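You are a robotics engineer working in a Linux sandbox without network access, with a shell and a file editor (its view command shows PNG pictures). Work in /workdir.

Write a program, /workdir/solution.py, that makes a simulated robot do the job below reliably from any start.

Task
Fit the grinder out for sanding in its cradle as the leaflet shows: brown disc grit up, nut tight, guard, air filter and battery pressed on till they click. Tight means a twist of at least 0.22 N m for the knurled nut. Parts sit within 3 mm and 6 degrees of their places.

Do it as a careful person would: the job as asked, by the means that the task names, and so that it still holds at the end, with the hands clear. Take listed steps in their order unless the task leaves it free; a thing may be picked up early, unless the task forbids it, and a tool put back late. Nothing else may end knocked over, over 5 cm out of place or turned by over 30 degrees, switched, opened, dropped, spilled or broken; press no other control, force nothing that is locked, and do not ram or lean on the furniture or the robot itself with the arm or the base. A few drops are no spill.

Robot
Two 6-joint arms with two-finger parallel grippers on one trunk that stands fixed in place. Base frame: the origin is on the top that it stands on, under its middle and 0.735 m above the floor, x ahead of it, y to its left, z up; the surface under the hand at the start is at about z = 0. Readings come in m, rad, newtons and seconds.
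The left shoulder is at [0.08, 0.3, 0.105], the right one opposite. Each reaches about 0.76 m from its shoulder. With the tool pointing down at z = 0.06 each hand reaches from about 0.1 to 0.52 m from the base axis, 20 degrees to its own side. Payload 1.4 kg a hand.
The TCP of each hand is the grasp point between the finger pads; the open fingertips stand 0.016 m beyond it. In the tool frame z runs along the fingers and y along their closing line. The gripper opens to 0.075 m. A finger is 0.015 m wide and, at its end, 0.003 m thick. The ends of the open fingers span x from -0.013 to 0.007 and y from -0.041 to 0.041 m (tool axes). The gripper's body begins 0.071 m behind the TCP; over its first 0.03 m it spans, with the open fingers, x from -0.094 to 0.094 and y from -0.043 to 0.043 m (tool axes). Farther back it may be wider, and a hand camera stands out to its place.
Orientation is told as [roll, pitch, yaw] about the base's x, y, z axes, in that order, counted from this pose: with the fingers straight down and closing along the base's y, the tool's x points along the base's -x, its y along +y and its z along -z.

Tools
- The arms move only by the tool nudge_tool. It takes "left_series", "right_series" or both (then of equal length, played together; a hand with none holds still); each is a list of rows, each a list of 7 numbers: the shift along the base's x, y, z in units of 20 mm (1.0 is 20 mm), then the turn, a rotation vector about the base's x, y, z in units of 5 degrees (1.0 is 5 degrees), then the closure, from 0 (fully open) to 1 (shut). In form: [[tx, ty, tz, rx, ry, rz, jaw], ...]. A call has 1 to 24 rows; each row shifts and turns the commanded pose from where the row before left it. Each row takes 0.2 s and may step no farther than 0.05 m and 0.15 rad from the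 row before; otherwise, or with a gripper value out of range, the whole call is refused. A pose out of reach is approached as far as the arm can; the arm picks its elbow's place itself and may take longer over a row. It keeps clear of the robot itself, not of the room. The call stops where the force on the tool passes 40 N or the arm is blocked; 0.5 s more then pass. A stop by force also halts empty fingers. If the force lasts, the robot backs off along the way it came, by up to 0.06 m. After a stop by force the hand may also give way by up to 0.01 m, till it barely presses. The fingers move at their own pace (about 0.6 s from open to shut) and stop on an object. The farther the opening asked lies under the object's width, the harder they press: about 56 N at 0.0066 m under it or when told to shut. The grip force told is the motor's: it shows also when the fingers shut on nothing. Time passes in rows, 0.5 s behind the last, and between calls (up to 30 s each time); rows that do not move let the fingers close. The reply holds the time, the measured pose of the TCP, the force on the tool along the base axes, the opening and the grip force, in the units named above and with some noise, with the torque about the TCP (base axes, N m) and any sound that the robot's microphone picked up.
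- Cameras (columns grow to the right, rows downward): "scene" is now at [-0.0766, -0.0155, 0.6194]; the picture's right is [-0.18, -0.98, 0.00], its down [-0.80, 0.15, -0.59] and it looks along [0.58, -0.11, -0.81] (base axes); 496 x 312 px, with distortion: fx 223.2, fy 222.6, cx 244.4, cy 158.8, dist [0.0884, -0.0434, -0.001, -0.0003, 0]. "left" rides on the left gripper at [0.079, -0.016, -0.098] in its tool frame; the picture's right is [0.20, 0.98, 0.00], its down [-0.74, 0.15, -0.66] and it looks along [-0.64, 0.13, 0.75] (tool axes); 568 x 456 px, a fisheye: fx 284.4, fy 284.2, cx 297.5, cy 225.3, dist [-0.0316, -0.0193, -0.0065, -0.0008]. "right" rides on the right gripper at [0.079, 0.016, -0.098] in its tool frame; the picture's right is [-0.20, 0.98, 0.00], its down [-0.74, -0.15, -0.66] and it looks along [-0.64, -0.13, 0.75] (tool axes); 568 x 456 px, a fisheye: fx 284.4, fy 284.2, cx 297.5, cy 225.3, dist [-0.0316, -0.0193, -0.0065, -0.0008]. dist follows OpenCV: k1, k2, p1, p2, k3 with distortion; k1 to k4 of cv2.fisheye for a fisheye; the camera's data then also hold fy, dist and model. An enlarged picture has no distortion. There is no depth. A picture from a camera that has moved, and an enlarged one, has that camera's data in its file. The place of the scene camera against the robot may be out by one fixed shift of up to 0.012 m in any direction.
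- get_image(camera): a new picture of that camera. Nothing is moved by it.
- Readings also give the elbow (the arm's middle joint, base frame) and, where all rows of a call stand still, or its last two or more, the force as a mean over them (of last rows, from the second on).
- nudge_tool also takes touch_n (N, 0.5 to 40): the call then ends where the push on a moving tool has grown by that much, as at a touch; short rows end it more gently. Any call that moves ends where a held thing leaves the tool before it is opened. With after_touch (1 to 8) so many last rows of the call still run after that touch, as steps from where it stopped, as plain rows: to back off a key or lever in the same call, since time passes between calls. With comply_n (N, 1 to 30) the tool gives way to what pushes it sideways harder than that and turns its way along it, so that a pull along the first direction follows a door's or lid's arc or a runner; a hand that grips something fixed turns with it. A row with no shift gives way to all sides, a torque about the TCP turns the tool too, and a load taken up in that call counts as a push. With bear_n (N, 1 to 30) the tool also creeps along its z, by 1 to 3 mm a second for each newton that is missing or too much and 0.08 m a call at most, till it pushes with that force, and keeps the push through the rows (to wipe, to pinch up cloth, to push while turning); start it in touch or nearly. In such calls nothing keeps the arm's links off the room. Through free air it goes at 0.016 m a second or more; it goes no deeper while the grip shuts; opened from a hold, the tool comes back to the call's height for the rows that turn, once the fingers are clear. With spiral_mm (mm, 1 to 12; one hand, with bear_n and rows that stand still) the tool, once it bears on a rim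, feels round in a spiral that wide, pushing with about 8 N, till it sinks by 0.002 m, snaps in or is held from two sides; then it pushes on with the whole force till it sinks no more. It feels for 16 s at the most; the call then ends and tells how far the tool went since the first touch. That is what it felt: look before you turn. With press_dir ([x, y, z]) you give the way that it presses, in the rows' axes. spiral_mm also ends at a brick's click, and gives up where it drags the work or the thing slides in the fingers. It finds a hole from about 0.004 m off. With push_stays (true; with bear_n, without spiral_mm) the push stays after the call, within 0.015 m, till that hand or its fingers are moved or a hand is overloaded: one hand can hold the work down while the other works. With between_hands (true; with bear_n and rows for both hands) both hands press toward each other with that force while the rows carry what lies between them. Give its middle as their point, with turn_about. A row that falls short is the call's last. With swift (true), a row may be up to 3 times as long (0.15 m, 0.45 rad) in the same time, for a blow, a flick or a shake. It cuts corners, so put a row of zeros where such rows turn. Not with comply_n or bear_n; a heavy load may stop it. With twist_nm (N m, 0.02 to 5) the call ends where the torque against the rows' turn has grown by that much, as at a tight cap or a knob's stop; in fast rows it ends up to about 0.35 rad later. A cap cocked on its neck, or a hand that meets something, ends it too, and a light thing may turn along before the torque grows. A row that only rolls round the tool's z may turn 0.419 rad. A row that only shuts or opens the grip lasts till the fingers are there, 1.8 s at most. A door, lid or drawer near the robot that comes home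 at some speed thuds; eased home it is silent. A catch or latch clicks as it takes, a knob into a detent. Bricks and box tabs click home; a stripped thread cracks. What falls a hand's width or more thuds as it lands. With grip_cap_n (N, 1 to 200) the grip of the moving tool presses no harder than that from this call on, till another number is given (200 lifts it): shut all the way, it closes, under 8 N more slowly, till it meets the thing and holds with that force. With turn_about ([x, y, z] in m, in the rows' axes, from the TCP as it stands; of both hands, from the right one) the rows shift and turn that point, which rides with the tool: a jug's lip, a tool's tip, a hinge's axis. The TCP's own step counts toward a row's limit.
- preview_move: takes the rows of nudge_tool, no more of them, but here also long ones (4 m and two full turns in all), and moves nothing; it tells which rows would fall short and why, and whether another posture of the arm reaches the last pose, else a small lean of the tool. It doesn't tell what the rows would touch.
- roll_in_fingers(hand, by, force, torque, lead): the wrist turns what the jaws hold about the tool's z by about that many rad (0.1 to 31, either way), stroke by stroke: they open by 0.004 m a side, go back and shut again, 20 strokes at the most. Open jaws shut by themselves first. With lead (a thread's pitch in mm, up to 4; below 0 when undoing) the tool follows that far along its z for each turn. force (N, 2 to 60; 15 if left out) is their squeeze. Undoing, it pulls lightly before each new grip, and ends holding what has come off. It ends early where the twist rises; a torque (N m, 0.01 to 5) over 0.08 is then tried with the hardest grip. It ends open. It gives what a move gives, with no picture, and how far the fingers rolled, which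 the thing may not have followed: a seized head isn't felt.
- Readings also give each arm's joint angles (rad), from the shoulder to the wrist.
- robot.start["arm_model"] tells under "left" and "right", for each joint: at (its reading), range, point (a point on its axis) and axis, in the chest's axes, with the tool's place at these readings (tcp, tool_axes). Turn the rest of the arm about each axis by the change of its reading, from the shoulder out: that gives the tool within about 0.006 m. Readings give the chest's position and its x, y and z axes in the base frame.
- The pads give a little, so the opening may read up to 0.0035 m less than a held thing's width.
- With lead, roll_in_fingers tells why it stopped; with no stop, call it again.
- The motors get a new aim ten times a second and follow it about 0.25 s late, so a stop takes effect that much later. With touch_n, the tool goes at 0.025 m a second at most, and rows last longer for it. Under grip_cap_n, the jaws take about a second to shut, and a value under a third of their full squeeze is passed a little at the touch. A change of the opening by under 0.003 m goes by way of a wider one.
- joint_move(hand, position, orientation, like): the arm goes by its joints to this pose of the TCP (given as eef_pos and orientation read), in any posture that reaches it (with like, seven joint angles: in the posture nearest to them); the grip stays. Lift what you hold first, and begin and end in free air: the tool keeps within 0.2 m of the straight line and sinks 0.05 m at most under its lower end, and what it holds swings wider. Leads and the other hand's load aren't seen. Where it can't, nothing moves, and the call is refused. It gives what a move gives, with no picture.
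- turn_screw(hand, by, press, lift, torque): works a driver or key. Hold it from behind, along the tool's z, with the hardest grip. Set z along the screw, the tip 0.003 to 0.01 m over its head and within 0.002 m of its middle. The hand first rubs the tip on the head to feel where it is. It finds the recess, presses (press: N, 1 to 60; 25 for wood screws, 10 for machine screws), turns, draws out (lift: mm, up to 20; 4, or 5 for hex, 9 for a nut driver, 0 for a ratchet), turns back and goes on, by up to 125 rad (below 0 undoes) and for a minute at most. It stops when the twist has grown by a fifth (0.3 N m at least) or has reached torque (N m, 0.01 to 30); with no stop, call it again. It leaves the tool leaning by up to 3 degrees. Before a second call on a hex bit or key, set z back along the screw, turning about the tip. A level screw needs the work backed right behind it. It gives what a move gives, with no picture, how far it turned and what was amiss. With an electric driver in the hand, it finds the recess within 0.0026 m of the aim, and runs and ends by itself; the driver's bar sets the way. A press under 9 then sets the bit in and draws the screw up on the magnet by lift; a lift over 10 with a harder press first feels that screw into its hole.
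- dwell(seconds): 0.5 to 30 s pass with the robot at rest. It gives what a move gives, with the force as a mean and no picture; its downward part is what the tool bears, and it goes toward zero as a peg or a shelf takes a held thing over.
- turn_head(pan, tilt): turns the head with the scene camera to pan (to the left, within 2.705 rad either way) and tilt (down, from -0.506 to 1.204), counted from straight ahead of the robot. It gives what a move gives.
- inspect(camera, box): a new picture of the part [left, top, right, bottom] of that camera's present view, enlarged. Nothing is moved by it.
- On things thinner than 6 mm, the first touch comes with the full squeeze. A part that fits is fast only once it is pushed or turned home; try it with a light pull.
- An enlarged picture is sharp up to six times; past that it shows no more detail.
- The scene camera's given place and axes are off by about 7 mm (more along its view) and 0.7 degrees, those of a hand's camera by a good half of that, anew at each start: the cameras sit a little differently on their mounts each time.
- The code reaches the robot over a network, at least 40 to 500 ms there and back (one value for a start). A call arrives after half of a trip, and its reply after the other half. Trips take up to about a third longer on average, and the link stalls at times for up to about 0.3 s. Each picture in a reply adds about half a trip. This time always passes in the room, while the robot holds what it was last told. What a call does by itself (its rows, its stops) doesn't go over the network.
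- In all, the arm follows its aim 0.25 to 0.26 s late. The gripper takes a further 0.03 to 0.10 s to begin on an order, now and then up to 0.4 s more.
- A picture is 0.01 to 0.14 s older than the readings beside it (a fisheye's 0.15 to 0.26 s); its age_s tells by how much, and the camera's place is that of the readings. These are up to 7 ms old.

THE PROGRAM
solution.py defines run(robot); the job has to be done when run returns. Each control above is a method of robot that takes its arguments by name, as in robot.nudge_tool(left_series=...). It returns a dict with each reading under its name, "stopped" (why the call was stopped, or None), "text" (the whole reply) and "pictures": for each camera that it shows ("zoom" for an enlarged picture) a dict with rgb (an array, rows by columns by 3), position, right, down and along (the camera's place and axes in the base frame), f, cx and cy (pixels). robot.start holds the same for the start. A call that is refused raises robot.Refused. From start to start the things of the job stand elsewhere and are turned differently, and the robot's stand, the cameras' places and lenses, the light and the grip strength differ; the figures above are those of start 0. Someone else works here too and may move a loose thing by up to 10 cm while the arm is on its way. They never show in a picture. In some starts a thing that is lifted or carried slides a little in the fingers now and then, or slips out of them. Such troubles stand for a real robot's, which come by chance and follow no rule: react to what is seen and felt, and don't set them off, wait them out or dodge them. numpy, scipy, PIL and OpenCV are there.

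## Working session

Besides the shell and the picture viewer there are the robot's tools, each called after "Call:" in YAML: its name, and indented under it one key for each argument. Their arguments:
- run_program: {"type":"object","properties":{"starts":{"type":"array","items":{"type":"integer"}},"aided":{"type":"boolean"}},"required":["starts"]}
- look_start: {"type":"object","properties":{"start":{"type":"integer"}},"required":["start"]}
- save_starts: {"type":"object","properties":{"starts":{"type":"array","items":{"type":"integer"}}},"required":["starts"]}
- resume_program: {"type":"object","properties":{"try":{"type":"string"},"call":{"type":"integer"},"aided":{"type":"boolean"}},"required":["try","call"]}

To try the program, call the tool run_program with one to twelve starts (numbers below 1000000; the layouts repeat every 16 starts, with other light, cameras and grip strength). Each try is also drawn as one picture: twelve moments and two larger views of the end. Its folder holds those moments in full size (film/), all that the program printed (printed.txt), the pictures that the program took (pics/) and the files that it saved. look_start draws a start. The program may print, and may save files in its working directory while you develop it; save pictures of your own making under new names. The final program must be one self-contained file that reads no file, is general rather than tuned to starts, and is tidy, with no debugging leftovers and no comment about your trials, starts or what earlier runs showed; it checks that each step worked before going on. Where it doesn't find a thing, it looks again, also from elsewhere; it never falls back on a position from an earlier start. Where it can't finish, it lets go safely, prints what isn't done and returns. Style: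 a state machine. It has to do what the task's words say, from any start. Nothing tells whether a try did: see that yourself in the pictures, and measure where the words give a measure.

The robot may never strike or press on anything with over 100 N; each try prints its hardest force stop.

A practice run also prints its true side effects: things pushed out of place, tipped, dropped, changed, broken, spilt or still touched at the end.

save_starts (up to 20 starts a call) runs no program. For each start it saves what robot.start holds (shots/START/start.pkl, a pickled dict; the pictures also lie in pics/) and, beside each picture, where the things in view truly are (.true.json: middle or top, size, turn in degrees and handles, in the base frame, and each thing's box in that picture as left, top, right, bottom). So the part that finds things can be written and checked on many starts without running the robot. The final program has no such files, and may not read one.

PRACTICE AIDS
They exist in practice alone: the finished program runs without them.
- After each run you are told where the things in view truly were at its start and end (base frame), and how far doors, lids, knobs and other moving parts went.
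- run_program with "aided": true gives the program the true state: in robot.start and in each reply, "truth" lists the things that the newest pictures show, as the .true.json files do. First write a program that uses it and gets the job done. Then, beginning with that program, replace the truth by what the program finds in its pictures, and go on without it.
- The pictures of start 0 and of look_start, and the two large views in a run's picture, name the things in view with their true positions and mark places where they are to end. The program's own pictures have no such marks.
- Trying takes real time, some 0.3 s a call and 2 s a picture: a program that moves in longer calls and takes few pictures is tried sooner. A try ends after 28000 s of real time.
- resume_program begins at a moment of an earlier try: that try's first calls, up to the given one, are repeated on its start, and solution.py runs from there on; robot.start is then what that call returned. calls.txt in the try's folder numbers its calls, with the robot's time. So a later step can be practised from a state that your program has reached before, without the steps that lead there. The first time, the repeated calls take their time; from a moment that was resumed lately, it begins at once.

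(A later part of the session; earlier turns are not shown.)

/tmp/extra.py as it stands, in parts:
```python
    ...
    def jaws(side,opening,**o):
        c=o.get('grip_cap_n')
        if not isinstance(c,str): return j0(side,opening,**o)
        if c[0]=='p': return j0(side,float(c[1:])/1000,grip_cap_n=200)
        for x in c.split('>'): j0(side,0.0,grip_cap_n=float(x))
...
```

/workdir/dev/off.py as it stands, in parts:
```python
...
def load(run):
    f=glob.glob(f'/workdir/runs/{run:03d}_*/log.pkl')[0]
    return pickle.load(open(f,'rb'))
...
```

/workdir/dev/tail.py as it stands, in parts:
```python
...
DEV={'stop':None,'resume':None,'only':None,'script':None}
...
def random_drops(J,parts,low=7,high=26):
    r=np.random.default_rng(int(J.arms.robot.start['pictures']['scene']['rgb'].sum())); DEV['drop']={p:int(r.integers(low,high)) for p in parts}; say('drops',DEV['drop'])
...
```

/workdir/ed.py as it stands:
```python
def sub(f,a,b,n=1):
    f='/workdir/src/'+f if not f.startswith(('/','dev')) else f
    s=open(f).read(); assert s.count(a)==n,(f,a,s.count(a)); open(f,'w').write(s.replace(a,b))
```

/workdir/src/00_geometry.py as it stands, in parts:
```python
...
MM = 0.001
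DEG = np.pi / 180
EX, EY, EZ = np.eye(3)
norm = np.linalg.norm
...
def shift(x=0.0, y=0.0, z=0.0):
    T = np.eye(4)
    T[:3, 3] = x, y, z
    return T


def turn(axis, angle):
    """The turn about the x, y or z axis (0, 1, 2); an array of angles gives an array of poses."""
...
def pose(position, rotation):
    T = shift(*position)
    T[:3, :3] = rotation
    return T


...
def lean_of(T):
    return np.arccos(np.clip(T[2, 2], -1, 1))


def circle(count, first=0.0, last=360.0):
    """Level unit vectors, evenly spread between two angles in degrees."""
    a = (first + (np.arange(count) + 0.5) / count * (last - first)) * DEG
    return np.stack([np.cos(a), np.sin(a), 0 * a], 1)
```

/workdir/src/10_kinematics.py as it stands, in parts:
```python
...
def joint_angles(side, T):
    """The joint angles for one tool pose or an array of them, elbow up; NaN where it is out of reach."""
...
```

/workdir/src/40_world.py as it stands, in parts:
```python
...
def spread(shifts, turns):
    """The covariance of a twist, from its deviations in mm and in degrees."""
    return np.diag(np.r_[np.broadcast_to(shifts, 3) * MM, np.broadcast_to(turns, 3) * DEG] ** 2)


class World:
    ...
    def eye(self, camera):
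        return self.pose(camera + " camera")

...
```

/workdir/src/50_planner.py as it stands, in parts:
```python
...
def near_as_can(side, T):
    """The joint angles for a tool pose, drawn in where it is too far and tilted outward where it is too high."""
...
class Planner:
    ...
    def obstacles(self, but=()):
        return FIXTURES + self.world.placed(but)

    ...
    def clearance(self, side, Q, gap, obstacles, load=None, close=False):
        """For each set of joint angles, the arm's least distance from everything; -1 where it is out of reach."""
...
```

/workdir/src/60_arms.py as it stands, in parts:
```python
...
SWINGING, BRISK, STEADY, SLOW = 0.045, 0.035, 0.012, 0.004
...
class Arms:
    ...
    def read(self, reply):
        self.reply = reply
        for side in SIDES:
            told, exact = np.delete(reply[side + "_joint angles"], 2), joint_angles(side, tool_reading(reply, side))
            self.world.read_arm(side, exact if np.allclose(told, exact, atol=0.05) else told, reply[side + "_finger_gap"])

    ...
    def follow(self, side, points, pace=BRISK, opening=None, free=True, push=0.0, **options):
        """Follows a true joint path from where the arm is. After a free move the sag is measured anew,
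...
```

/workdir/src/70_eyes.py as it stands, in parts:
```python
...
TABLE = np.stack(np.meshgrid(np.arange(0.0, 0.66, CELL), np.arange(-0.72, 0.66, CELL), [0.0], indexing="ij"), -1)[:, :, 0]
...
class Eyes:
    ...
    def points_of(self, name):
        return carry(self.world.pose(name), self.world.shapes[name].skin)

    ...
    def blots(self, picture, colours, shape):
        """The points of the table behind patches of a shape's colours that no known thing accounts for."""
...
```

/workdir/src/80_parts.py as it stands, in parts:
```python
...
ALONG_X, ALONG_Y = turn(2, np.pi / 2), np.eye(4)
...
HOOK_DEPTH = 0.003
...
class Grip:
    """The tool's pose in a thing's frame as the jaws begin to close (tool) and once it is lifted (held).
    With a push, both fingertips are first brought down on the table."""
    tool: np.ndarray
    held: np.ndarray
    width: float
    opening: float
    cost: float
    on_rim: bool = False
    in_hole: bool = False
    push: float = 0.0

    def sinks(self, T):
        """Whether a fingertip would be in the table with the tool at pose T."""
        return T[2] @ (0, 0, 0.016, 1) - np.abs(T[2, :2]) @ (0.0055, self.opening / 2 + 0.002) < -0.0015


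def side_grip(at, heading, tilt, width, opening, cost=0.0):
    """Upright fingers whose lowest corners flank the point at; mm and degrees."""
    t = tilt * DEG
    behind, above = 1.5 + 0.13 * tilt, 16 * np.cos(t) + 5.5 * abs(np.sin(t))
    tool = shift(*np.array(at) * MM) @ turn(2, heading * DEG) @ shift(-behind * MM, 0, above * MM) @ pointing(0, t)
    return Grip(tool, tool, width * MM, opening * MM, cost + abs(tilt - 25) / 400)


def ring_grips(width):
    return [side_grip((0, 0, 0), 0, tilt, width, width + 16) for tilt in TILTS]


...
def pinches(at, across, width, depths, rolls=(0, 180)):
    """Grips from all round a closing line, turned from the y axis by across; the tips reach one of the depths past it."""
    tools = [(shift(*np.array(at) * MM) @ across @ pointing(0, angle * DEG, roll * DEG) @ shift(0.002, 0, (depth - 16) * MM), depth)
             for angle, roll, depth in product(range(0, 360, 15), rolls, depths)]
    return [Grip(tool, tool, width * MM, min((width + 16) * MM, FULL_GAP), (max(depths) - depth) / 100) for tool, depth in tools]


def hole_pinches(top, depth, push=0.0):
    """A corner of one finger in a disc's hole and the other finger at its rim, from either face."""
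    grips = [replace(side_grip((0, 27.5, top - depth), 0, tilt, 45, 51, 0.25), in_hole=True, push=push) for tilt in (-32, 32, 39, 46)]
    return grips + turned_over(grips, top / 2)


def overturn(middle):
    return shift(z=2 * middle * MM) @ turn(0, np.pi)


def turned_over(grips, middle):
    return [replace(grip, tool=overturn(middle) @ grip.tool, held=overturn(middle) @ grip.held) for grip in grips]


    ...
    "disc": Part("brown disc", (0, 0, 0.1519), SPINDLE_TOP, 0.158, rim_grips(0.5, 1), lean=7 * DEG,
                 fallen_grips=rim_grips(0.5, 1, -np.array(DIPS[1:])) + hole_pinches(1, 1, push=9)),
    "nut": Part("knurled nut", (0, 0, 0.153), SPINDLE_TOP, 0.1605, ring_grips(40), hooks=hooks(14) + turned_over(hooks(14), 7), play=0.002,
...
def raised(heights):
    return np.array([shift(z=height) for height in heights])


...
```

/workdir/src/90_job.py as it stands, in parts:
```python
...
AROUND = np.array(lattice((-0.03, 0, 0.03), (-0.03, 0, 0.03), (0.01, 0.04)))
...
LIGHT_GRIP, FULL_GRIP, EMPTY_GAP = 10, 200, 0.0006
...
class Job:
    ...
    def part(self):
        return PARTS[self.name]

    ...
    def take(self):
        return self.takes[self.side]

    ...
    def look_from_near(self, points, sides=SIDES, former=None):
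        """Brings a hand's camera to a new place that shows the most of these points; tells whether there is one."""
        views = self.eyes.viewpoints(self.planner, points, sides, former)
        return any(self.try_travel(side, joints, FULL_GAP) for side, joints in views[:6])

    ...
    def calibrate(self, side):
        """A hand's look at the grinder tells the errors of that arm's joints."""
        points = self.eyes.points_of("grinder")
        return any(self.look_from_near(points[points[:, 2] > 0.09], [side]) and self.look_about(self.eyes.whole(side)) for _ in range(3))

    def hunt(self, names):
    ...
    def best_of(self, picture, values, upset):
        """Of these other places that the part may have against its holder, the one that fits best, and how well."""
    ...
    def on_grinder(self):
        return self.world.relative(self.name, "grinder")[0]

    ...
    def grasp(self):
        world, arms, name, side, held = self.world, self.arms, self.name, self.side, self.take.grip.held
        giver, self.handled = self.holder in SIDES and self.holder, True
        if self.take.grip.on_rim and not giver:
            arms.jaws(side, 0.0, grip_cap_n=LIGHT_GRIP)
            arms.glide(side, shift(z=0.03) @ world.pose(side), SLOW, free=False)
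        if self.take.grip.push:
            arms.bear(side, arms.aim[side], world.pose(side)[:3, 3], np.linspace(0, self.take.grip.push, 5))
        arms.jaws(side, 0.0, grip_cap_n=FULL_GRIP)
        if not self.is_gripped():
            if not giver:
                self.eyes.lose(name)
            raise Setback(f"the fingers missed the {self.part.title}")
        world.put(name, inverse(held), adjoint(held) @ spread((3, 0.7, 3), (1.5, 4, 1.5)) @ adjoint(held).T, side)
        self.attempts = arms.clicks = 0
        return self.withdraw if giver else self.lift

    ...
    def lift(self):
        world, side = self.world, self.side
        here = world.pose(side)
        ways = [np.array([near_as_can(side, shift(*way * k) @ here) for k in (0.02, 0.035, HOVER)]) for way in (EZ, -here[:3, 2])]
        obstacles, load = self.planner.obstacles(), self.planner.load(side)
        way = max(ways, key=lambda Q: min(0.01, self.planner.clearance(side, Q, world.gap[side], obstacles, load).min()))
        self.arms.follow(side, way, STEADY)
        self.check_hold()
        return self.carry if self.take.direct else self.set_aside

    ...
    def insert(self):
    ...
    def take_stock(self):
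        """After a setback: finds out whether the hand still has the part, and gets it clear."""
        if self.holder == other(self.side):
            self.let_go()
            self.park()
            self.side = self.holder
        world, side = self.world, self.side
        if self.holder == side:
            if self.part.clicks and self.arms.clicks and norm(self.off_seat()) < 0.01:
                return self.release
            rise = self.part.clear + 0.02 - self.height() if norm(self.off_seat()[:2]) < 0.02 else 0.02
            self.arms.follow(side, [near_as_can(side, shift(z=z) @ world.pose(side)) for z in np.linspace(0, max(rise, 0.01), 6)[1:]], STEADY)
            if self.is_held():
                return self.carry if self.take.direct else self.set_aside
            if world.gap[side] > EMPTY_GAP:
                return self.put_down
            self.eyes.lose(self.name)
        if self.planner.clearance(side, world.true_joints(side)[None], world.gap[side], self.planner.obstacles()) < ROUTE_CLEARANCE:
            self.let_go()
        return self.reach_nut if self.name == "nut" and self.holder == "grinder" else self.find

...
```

```bash
cd /workdir && cat src/60_arms.py
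```

```text
# ---------------------------------------------------------------------------------------------------------------------
# Moving the arms
# ---------------------------------------------------------------------------------------------------------------------

STIFFNESS = np.array([60, 60, 60, 30, 8, 8])
LEAST_MOTION = np.array([8, 10, 12, 16, 16, 20]) * 1e-3
MOST_SAG = np.array([15, 30, 35, 35, 40, 30]) * 1e-3
SWINGING, BRISK, STEADY, SLOW = 0.045, 0.035, 0.012, 0.004
MOST_MISS, MOST_FRICTION = 0.05, 20


class Setback(Exception):
    """A step did not go as planned."""


def friction(q):
    """By how much each joint trails its aim as it goes; the shoulder does so the more, the more it bears."""
    return np.array([7, max(9, 16 + 19 * np.sin(q[1])), 17.5, 17.5, 14.5, 13.5]) * 1e-3


def yielding(side, q, point):
    """By how much the joints' aims have to lead for each newton that is to push down through a point."""
    return -np.r_[EZ, np.cross(point, EZ)] @ joint_twists(side, q) / STIFFNESS


class Arms:
    """Each joint trails its aim by its friction, against its way of going, and by a sag that is measured on the go."""

    def __init__(self, robot, world):
        self.robot, self.world = robot, world
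        self.read(robot.start)
        self.aim = {side: tool_reading(robot.start, side) for side in SIDES}
        self.opening = dict(world.gap)
        self.going = {side: np.zeros(6) for side in SIDES}
        self.sag = {side: np.zeros(6) for side in SIDES}
        self.clicks, self.strayed = 0, set()

    def read(self, reply):
        self.reply = reply
        for side in SIDES:
            told, exact = np.delete(reply[side + "_joint angles"], 2), joint_angles(side, tool_reading(reply, side))
            self.world.read_arm(side, exact if np.allclose(told, exact, atol=0.05) else told, reply[side + "_finger_gap"])

    def row(self, side, aim, opening):
        turned = Rotation.from_matrix(aim[:3, :3] @ self.aim[side][:3, :3].T).as_rotvec()
        moved, self.aim[side] = aim[:3, 3] - self.aim[side][:3, 3], aim
        self.opening[side] = opening
        return [*map(float, moved / 0.02), *map(float, turned / (5 * DEG)), float(np.clip(1 - opening / FULL_GAP, 0, 1))]

    def play(self, side, aims, openings=None, **options):
        """Sends the aims as rows; tells why the call was stopped, if it was."""
        openings = np.broadcast_to(self.opening[side] if openings is None else openings, len(aims))
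        for first in range(0, len(aims), 24):
            before, rows = self.aim[side], [self.row(side, *pair) for pair in list(zip(aims, openings))[first:first + 24]]
            try:
                self.read(self.robot.nudge_tool(**{side + "_series": rows}, **options))
            except self.robot.Refused as refusal:
                self.aim[side] = before
                raise Setback(f"a move was refused ({refusal})") from refusal
            self.clicks += any(sound in self.reply["text"] for sound in ("click", "snap"))
            if self.reply["stopped"] or "out of reach" in self.reply["text"]:
                self.aim[side], self.going[side] = tool_reading(self.reply, side), np.zeros(6)
                self.strayed.add(side)
                if self.reply["stopped"] or first + 24 < len(aims):
                    return self.reply["stopped"] or "out of reach"
        return None

    def aims_for(self, side, points, pace, push=0.0):
        """Aims that lead the arm along a true joint path, easing in and out, while the tool pushes down."""
        path = dense(np.asarray(points), 0.002) - self.world.joint_error(side)
        tools = tool_pose(side, path)
        turned = Rotation.from_matrix(tools[1:, :3, :3] @ np.swapaxes(tools[:-1, :3, :3], 1, 2)).magnitude()
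        rows = np.maximum(norm(np.diff(path, axis=0) * JOINT_REACH, axis=1) / pace, turned / min(3 * pace + 0.005, 0.135))
        rows = np.r_[0, np.cumsum(np.maximum(rows, norm(np.diff(tools[:, :3, 3], axis=0), axis=1) / pace))]
        count = int(np.ceil(rows[-1])) + 2
        speeds = np.minimum(1, np.minimum((np.arange(count) + 1) / 2, (count - np.arange(count)) / 3))
        marks = np.cumsum(speeds) / speeds.sum() * rows[-1]
        aims, turning_point = [], path[0]
        for q in np.array([np.interp(marks, rows, joint) for joint in path.T]).T:
            moves = np.abs(q - turning_point) > 0.0015
            self.going[side] = np.where(moves, np.sign(q - turning_point), self.going[side])
            turning_point = np.where(moves, q, turning_point)
            lead = self.sag[side] + friction(q) * self.going[side] + push * yielding(side, q, tool_pose(side, q)[:3, 3])
            aim = tool_pose(side, np.clip(q + lead, JOINT_LOW + 0.01, JOINT_HIGH - 0.01))
            last = aims[-1] if aims else self.aim[side]
            step = to_twist(inverse(last) @ aim)
            parts = int(max(norm(step[:3]) / 0.047, norm(step[3:]) / 0.143)) + 1
            aims += [between(last, aim, (k + 1) / parts) for k in range(parts)]
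        return aims

    def measure_sag(self, side, weights):
        q = self.world.joints[side]
        sag = joint_angles(side, self.aim[side]) - q - friction(q) * self.going[side]
        change = weights * np.abs(self.going[side]) * np.nan_to_num(sag - self.sag[side])
        self.sag[side] = np.clip(self.sag[side] + change, -MOST_SAG, MOST_SAG)

    def follow(self, side, points, pace=BRISK, opening=None, free=True, push=0.0, **options):
        """Follows a true joint path from where the arm is. After a free move the sag is measured anew,
        unless the arm has been held up: then it goes back the way it came."""
        if not np.isfinite(points).all():
            raise Setback("a pose is out of reach")
        points = np.array([self.world.true_joints(side), *points])
        aims = self.aims_for(side, points, pace, push)
        stopped = self.play(side, aims, opening, **options)
        if stopped or not free:
            return stopped
        misses = (self.world.pose(side) - tool_pose(side, points[-1]), tool_reading(self.reply, side) - self.aim[side])
        if min(norm(miss[:3, 3]) for miss in misses) > MOST_MISS or norm(self.reply[side + "_force"]) > MOST_FRICTION:
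            if side not in self.strayed:
                self.play(side, self.aims_for(side, points[:-14:-1], STEADY))
            raise Setback("the arm met something")
        self.measure_sag(side, np.ptp(points, axis=0) > 0.6 * LEAST_MOTION)
        return None

    def straight(self, side, start, goal):
        """The true joint path along the straight way between two tool poses."""
        step = to_twist(inverse(start) @ goal)
        count = int(max(norm(step[:3]) / 0.01, norm(step[3:]) / 0.05)) + 1
        return joint_angles(side, np.array([between(start, goal, (k + 1) / count) for k in range(count)]))

    def glide(self, side, goal, pace=STEADY, **options):
        return self.follow(side, self.straight(side, self.world.pose(side), goal), pace, **options)

    def run_up(self, side, goal, way):
        """The joint angles from which every joint has a definite way to go as the tool comes along this vector."""
        end = joint_angles(side, goal)
        motion = end - joint_angles(side, shift(*-way) @ goal)
        direction = np.where(np.abs(motion) > 0.002, np.sign(motion), np.where(self.going[side] < 0, -1, 1))
        return end - direction * np.maximum(np.abs(motion), LEAST_MOTION)

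    def settle(self, side, goal, way=-0.008 * EZ):
        """Comes to a pose exactly. Friction bars small corrections, so it backs off and comes in again."""
        start, end = self.run_up(side, goal, way), joint_angles(side, goal)
        before = self.world.true_joints(side)
        aims = self.aims_for(side, [before, start], STEADY) + self.aims_for(side, [start, end], SLOW)
        if self.play(side, aims) or norm((tool_reading(self.reply, side) - self.aim[side])[:3, 3]) > MOST_MISS:
            raise Setback("the hand was stopped")
        self.measure_sag(side, 0.7)

    def home_in(self, side, goal, way=-0.008 * EZ):
        for tolerance in (0.002, 0.002, 0.003, 0.0045):
            self.settle(side, goal, way)
            if norm((self.world.pose(side) - goal)[:3, 3]) < tolerance:
                return
        raise Setback("the hand does not get to its place")

    def renew_aim(self, side):
        """A stop leaves the robot with an aim that is not known exactly; in free air, this gives it a known one.
        An arm that has got into an odd posture is parked."""
        if side in self.strayed:
            q = self.world.joints[side]
            q = q if np.allclose(joint_angles(side, tool_pose(side, q)), q, atol=0.01) else PARK
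            aim = tool_pose(side, q)
            angles = Rotation.from_matrix((aim @ FINGERS_DOWN)[:3, :3]).as_euler("xyz")
            with suppress(self.robot.Refused):
                self.read(self.robot.joint_move(hand=side, position=aim[:3, 3].tolist(), orientation=angles.tolist(), like=np.insert(q, 2, 0).tolist()))
                self.aim[side], self.going[side] = aim, np.zeros(6)
                self.strayed.remove(side)

    def bear(self, side, aim, point, forces):
        """From an aim on, pushes down through a point with one of the forces in each row."""
        leads = np.outer(forces, yielding(side, self.world.true_joints(side), point))
        return self.play(side, tool_pose(side, joint_angles(side, aim) + leads))

    def jaws(self, side, opening, **options):
        return self.play(side, [self.aim[side]], opening, **options)
```

```bash
cd /workdir && grep -h "RESULT" runs/047_*/dev.txt | grep -E "p42|p41" | awk '{ $1=""; print }' | sed 's/.*RESULT//' | sort -k4,4 -k3,3 | head -90; grep -n "def shift" -A3 src/00_geometry.py
```

```text
 1.5 57 3 p41 tilt 32 left miss -1.0 1.0 -0.4 LOST 40.9
 1.5 57 3 p41 tilt 32 left miss -14.0 0.0 -23.4 LOST 41.0
 1.5 57 3 p41 tilt 32 left miss 0.7 -1.2 -0.6 HELD 43.3 swing 18
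 1.5 57 3 p41 tilt 32 left miss 1.1 0.9 1.0 HELD 43.0 swing 1
 1.5 57 3 p41 tilt 32 left miss 1.2 -0.1 0.2 HELD 43.1 swing 1
 1.5 57 3 p41 tilt 32 left miss 1.5 0.3 -0.1 LOST 44.0
 1.5 57 3 p41 tilt 32 left miss 1.9 0.1 0.9 HELD 42.7 swing 0
 1.5 57 3 p41 tilt 32 left miss 2.4 -0.3 -8.1 LOST 41.6
 1.5 57 3 p41 tilt 32 right miss -0.2 0.9 0.1 HELD 42.4 swing 1
 1.5 57 3 p41 tilt 32 right miss -0.4 0.3 -0.3 HELD 42.8 swing 2
 1.5 57 3 p41 tilt 32 right miss 0.0 0.1 -0.0 HELD 42.8 swing 1
 1.5 57 3 p41 tilt 32 right miss 0.5 1.3 0.0 HELD 43.0 swing 1
 1.5 57 3 p41 tilt 32 right miss 1.5 -0.6 -0.1 HELD 43.1 swing 1
 1.5 57 3 p41 tilt 32 right miss 1.6 -0.1 0.5 HELD 42.9 swing 1
 1.5 57 3 p41 tilt 32 right miss 1.7 -3.8 2.0 LOST 40.5
 1.5 57 3 p41 tilt 32 right miss 1.8 -4.9 1.6 LOST 41.7
 1.5 57 3 p41 tilt 39 left miss -0.1 -1.0 0.9 HELD 42.8 swing 0
 1.5 57 3 p41 tilt 39 left miss -0.1 -1.6 1.3 LOST 40.9
 1.5 57 3 p41 tilt 39 left miss -0.8 0.3 0.7 HELD 43.1 swing 1
 1.5 57 3 p41 tilt 39 left miss -1.0 1.8 -0.9 HELD 43.2 swing 2
 1.5 57 3 p41 tilt 39 left miss -2.3 1.9 -1.4 LOST 41.1
 1.5 57 3 p41 tilt 39 left miss 0.5 -0.1 0.4 HELD 42.8 swing 2
 1.5 57 3 p41 tilt 39 left miss 0.6 -1.1 1.3 HELD 42.5 swing 1
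 1.5 57 3 p41 tilt 39 left miss 0.9 0.1 0.2 LOST 43.0
 1.5 57 3 p41 tilt 39 left miss 2.7 0.4 -0.4 HELD 42.3 swing 2
 1.5 57 3 p41 tilt 39 right miss -0.2 -0.6 -0.2 HELD 42.7 swing 1
 1.5 57 3 p41 tilt 46 left miss -0.9 -0.0 0.0 HELD 43.4 swing 1
 1.5 57 7 p41 tilt 32 left miss -0.4 -1.3 1.1 HELD 42.6 swing 1
 1.5 57 7 p41 tilt 32 left miss -1.0 -1.1 -0.4 HELD 42.8 swing 2
 1.5 57 7 p41 tilt 32 left miss -1.1 -0.2 0.1 HELD 42.9 swing 0
 1.5 57 7 p41 tilt 32 left miss -1.4 -1.1 -1.1 HELD 43.0 swing 1
 1.5 57 7 p41 tilt 32 left miss -1.8 -0.1 0.4 LOST 42.7
 1.5 57 7 p41 tilt 32 left miss -2.9 -1.9 -7.3 LOST 40.8
 1.5 57 7 p41 tilt 32 left miss -8.8 -0.0 12.9 LOST 40.8
 1.5 57 7 p41 tilt 32 left miss -8.8 -1.3 -16.8 LOST 40.8
 1.5 57 7 p41 tilt 32 left miss 0.1 -3.3 1.5 HELD 43.0 swing 2
 1.5 57 7 p41 tilt 32 left miss 0.2 0.0 0.9 HELD 42.6 swing 1
 1.5 57 7 p41 tilt 32 left miss 0.2 0.6 0.4 HELD 43.0 swing 1
 1.5 57 7 p41 tilt 32 right miss 1.9 -0.5 -0.5 HELD 42.9 swing 1
 1.5 57 7 p41 tilt 32 right miss 2.5 4.0 -0.4 HELD 42.7 swing 2
 1.5 57 7 p41 tilt 32 right miss 3.0 -3.5 3.2 HELD 42.6 swing 2
 1.5 57 7 p41 tilt 39 right miss 0.1 -1.2 0.6 LOST 40.4
 1.5 57 7 p41 tilt 39 right miss 0.4 -0.7 -0.1 HELD 42.8 swing 1
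 1.5 57 7 p41 tilt 39 right miss 1.6 1.3 -0.3 LOST 41.8
 1.5 57 3 p42 tilt -32 left miss 0.5 -0.8 -0.4 LOST 43.3
 1.5 57 3 p42 tilt 32 left miss -0.5 -0.5 -3.1 HELD 45.0 swing 3
 1.5 57 3 p42 tilt 32 left miss -0.6 0.8 0.2 HELD 43.2 swing 3
 1.5 57 3 p42 tilt 32 left miss -0.7 -1.1 -0.1 HELD 43.0 swing 0
 1.5 57 3 p42 tilt 32 left miss -0.9 -1.0 1.2 LOST 42.1
 1.5 57 3 p42 tilt 32 left miss -2.4 0.1 -0.7 LOST 41.8
 1.5 57 3 p42 tilt 32 left miss 0.4 1.1 0.6 HELD 43.1 swing 1
 1.5 57 3 p42 tilt 32 left miss 0.6 -1.8 -2.3 HELD 45.0 swing 3
 1.5 57 3 p42 tilt 32 left miss 1.2 1.3 0.6 HELD 43.1 swing 1
 1.5 57 3 p42 tilt 32 left miss 2.2 0.5 0.9 HELD 43.1 swing 0
 1.5 57 3 p42 tilt 32 left miss 2.3 0.8 -3.2 HELD 44.7 swing 2
 1.5 57 3 p42 tilt 32 right miss -0.3 -0.6 -0.3 HELD 43.4 swing 1
 1.5 57 3 p42 tilt 32 right miss -0.5 0.3 0.0 HELD 43.1 swing 1
 1.5 57 3 p42 tilt 32 right miss 1.0 0.9 0.4 HELD 43.2 swing 1
 1.5 57 3 p42 tilt 32 right miss 2.3 -0.1 0.5 HELD 42.6 swing 1
 1.5 57 3 p42 tilt 39 left miss 1.5 -1.7 -0.4 HELD 43.4 swing 2
 1.5 57 3 p42 tilt 39 right miss -0.0 2.0 0.4 HELD 41.7 swing 11
 1.5 57 7 p42 tilt -32 left miss -1.8 -0.2 0.9 HELD 43.0 swing 2
 1.5 57 7 p42 tilt -32 right miss -0.9 -0.3 -0.6 HELD 43.4 swing 1
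 1.5 57 7 p42 tilt 32 left miss -0.0 -1.0 -0.8 HELD 43.1 swing 2
 1.5 57 7 p42 tilt 32 left miss 0.0 -0.0 -0.9 HELD 42.6 swing 1
 1.5 57 7 p42 tilt 32 left miss 0.1 0.2 -2.3 HELD 45.3 swing 4
 1.5 57 7 p42 tilt 32 left miss 0.1 0.4 0.3 HELD 43.1 swing 1
 1.5 57 7 p42 tilt 32 left miss 0.9 -0.1 0.6 HELD 43.5 swing 1
 1.5 57 7 p42 tilt 32 left miss 1.1 1.0 -3.0 HELD 45.4 swing 1
 1.5 57 7 p42 tilt 32 left miss 1.2 0.9 -0.1 HELD 42.9 swing 0
 1.5 57 7 p42 tilt 32 left miss 1.4 -0.4 -1.4 HELD 43.2 swing 3
 1.5 57 7 p42 tilt 32 left miss 1.4 -2.3 -0.2 HELD 42.8 swing 1
 1.5 57 7 p42 tilt 32 right miss -1.4 0.5 -0.6 HELD 43.4 swing 1
 1.5 57 7 p42 tilt 32 right miss 0.7 -0.2 2.2 HELD 43.1 swing 2
 1.5 57 7 p42 tilt 39 left miss 2.2 -2.5 1.6 HELD 43.5 swing 2
 1.5 57 7 p42 tilt 39 left miss 2.6 -0.5 0.1 HELD 43.1 swing 3
 1.5 57 7 p42 tilt 39 right miss -0.6 -0.1 -0.5 HELD 43.6 swing 1
 1.5 57 7 p42 tilt 39 right miss -0.7 -0.2 0.3 HELD 43.1 swing 3
 1.5 57 7 p42 tilt 39 right miss 0.7 -1.2 -0.2 HELD 43.2 swing 2
36:def shift(x=0.0, y=0.0, z=0.0):
37-    T = np.eye(4)
38-    T[:3, 3] = x, y, z
39-    return T
```

```bash
cd /workdir && cp -r src dev/src_v5 && cat > /tmp/e.py <<'EOF'
from ed import sub
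sub('80_parts.py','''    With a push, both fingertips are first brought down on the table."""''','''    With a push, both fingertips are first brought down on the table. The jaws are told to close to shut_to."""''')
sub('80_parts.py','''    push: float = 0.0

    def sinks''','''    push: float = 0.0
    shut_to: float = 0.0

    def sinks''')
sub('80_parts.py','''def hole_pinches(top, depth, push=0.0):
    """A corner of one finger in a disc's hole and the other finger at its rim, from either face."""
    grips = [replace(side_grip((0, 27.5, top - depth), 0, tilt, 45, 51, 0.25), in_hole=True, push=push) for tilt in (-32, 32, 39, 46)]
''','''def hole_pinches(top, depth, **manner):
    """A corner of one finger in a disc's hole and the other finger at its rim, from either face.
    A thin disc springs out of a hard squeeze."""
    grips = [side_grip((0, 27.5, top - depth), 0, tilt, 45, 55.5, 0.25) for tilt in (-32, 32, 39, 46)]
    grips = [replace(grip, tool=shift(y=1.75 * MM) @ grip.tool, in_hole=True, **manner) for grip in grips]
''')
sub('80_parts.py','hole_pinches(1, 1, push=9))','hole_pinches(1, 1, push=7, shut_to=0.042))')
sub('90_job.py','''        arms.jaws(side, 0.0, grip_cap_n=FULL_GRIP)''','''        arms.jaws(side, self.take.grip.shut_to, grip_cap_n=FULL_GRIP)''')
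sub('90_job.py','''            if world.gap[side] > EMPTY_GAP:''','''            if world.gap[side] > self.take.grip.shut_to + EMPTY_GAP:''')
EOF
PYTHONPATH=. python3 /tmp/e.py; awk 'length>135 {print FILENAME":"FNR": "length": "$0}' src/*.py; cat go.py; grep -n "def random_drops" -A25 dev/*.py | head -60
```

```text
src/60_arms.py:156: 152:                 self.read(self.robot.joint_move(hand=side, position=aim[:3, 3].tolist(), orientation=angles.tolist(), like=np.insert(q, 2, 0).tolist()))
src/80_parts.py:53: 138:         tool = shift(z=top * MM - HOOK_DEPTH) @ turn(2, 0.3 * lean * DEG) @ turn(0, lean * DEG) @ side_grip((0, 0, 0), 0, tilt, 0, 0).tool
src/80_parts.py:131: 148:                   fallen_grips=[grip for at in (-72, 72) for grip in pinches(57 * circle(1, at, at)[0] + 36 * EZ, turn(2, (at + 90) * DEG), 2, [8])]
src/80_parts.py:139: 139:     "nut": Part("knurled nut", (0, 0, 0.153), SPINDLE_TOP, 0.1605, ring_grips(40), hooks=hooks(14) + turned_over(hooks(14), 7), play=0.002,
src/80_parts.py:332: 147:         clear = self.planner.clearance(side, joint_angles(side, places @ hold), world.gap[side], self.planner.obstacles(), self.planner.load(side))
src/90_job.py:119: 137:         return any(self.look_from_near(points[points[:, 2] > 0.09], [side]) and self.look_about(self.eyes.whole(side)) for _ in range(3))
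src/90_job.py:155: 143:             if not (guesses or self.look_from_near(TABLE[eyes.unseen] + 0.005 * EZ) or (blots and self.look_from_near(blots.pop(0) + AROUND))):
src/90_job.py:207: 148:         (_, before), (flipped, after) = (self.best_of(picture, [self.world.value["nut"] @ flip], spread(2, 5)) for flip in (np.eye(4), overturn(7)))
src/90_job.py:363: 144:         if norm(off[:2]) > 0.003 or off[2] > top + 0.003 or lean_of(self.on_grinder()) > 8 * DEG or (self.part.clicks and not self.arms.clicks):
src/90_job.py:623: 142:             self.arms.follow(side, [near_as_can(side, shift(z=z) @ world.pose(side)) for z in np.linspace(0, max(rise, 0.01), 6)[1:]], STEADY)
#!/usr/bin/env python3
"""go.py [-r run call] [-c 'python code appended'] [-f file]: builds the development solution.py"""
import sys,glob,base64,subprocess
a=sys.argv[1:]; extra=''
while a:
    if a[0]=='-r':
        d=glob.glob(f'/workdir/runs/{a[1]}*')[0]; f=f'{d}/cp/{int(a[2]):03d}.gz'; extra+=f"\nDEV['resume']={base64.b64encode(open(f,'rb').read())!r}\n"; print(d); a=a[3:]
    elif a[0]=='-c': extra+='\n'+a[1]+'\n'; a=a[2:]
    elif a[0]=='-f': extra+='\n'+open(a[1]).read(); a=a[2:]
open('/tmp/extra.py','w').write(extra); subprocess.run('/workdir/build.sh dev/tail0.py dev/tail.py /tmp/extra.py',shell=True)
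dev/tail.py:118:def random_drops(J,parts,low=7,high=26):
dev/tail.py-119-    r=np.random.default_rng(int(J.arms.robot.start['pictures']['scene']['rgb'].sum())); DEV['drop']={p:int(r.integers(low,high)) for p in parts}; say('drops',DEV['drop'])
dev/tail.py-120-_f0=Arms.follow
dev/tail.py-121-def _follow(s,side,points,pace=BRISK,*a,**k):
dev/tail.py-122-    try: return _f0(s,side,points,pace,*a,**k)
dev/tail.py-123-    finally:
dev/tail.py-124-        if np.isfinite(points).all():
dev/tail.py-125-            m=norm((s.world.pose(side)-tool_pose(side,np.array(points)[-1]))[:3,3])*1000
dev/tail.py-126-            if m>10: say(f"  MISS {m:.0f} pace {pace} free {k.get('free',True)} held {s.world.held_by(side)} F {norm(s.reply[side+'_force']):.0f}")
dev/tail.py-127-Arms.follow=_follow
dev/tail.py-128-_wrap(Job,'is_threaded',lambda s,a,k,r: say('  threaded',r))
```

```bash
cd /workdir && cat > /tmp/e.py <<'EOF'
from ed import sub
sub('60_arms.py','''                self.read(self.robot.joint_move(hand=side, position=aim[:3, 3].tolist(), orientation=angles.tolist(), like=np.insert(q, 2, 0).tolist()))
''','''                self.read(self.robot.joint_move(hand=side, position=aim[:3, 3].tolist(), orientation=angles.tolist(),
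                                                like=np.insert(q, 2, 0).tolist()))
''')
sub('80_parts.py','''        tool = shift(z=top * MM - HOOK_DEPTH) @ turn(2, 0.3 * lean * DEG) @ turn(0, lean * DEG) @ side_grip((0, 0, 0), 0, tilt, 0, 0).tool
''','''        corner = shift(z=top * MM - HOOK_DEPTH) @ turn(2, 0.3 * lean * DEG) @ turn(0, lean * DEG)
        tool = corner @ side_grip((0, 0, 0), 0, tilt, 0, 0).tool
''')
sub('80_parts.py','''                  fallen_grips=[grip for at in (-72, 72) for grip in pinches(57 * circle(1, at, at)[0] + 36 * EZ, turn(2, (at + 90) * DEG), 2, [8])]
                  + pinches((0, 0, 7), ALONG_Y, 55.4, [4])),''','''                  fallen_grips=guard_pinches(-72) + guard_pinches(72) + pinches((0, 0, 7), ALONG_Y, 55.4, [4])),''')
sub('80_parts.py','''def hole_pinches(''','''def guard_pinches(at):
    return pinches(57 * circle(1, at, at)[0] + 36 * EZ, turn(2, (at + 90) * DEG), 2, [8])


def hole_pinches(''')
sub('80_parts.py','''ring_grips(40), hooks=hooks(14) + turned_over(hooks(14), 7), play=0.002,
                fallen_grips=pinches(''','''ring_grips(40), play=0.002,
                hooks=hooks(14) + turned_over(hooks(14), 7), fallen_grips=pinches(''')
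sub('80_parts.py','''        clear = self.planner.clearance(side, joint_angles(side, places @ hold), world.gap[side], self.planner.obstacles(), self.planner.load(side))
''','''        obstacles, load = self.planner.obstacles(), self.planner.load(side)
        clear = self.planner.clearance(side, joint_angles(side, places @ hold), world.gap[side], obstacles, load)
''')
sub('90_job.py','''        points = self.eyes.points_of("grinder")
        return any(self.look_from_near(points[points[:, 2] > 0.09], [side]) and''','''        points = self.eyes.points_of("grinder")
        top = points[points[:, 2] > 0.09]
        return any(self.look_from_near(top, [side]) and''')
sub('90_job.py','''            if not (guesses or self.look_from_near(TABLE[eyes.unseen] + 0.005 * EZ) or (blots and self.look_from_near(blots.pop(0) + AROUND))):''','''            if not (guesses or self.look_from_near(TABLE[eyes.unseen] + 0.005 * EZ)
                    or (blots and self.look_from_near(blots.pop(0) + AROUND))):''')
sub('90_job.py','''        (_, before), (flipped, after) = (self.best_of(picture, [self.world.value["nut"] @ flip], spread(2, 5)) for flip in (np.eye(4), overturn(7)))
''','''        (_, before), (flipped, after) = (self.best_of(picture, [self.world.value["nut"] @ flip], spread(2, 5))
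                                         for flip in (np.eye(4), overturn(7)))
''')
sub('90_job.py','''        if norm(off[:2]) > 0.003 or off[2] > top + 0.003 or lean_of(self.on_grinder()) > 8 * DEG or (self.part.clicks and not self.arms.clicks):
''','''        elsewhere = norm(off[:2]) > 0.003 or off[2] > top + 0.003 or lean_of(self.on_grinder()) > 8 * DEG
        if elsewhere or (self.part.clicks and not self.arms.clicks):
''')
sub('90_job.py','''            self.arms.follow(side, [near_as_can(side, shift(z=z) @ world.pose(side)) for z in np.linspace(0, max(rise, 0.01), 6)[1:]], STEADY)
''','''            way = raised(np.linspace(0, max(rise, 0.01), 6)[1:]) @ world.pose(side)
            self.arms.follow(side, [near_as_can(side, T) for T in way], STEADY)
''')
EOF
PYTHONPATH=. python3 /tmp/e.py; awk 'length>135 {print FILENAME":"FNR": "length": "$0}' src/*.py; ./go.py -c "DEV['skip']=1; DEV['setbacks']=7; DEV['cap']=1500; DEV['only']=['guard','flange','pad','disc']; DEV['script']=lambda J,s:(random_drops(J,['disc'],5,14),s)[1]" && python3 -c "import solution"
```

```text
(no output)
```

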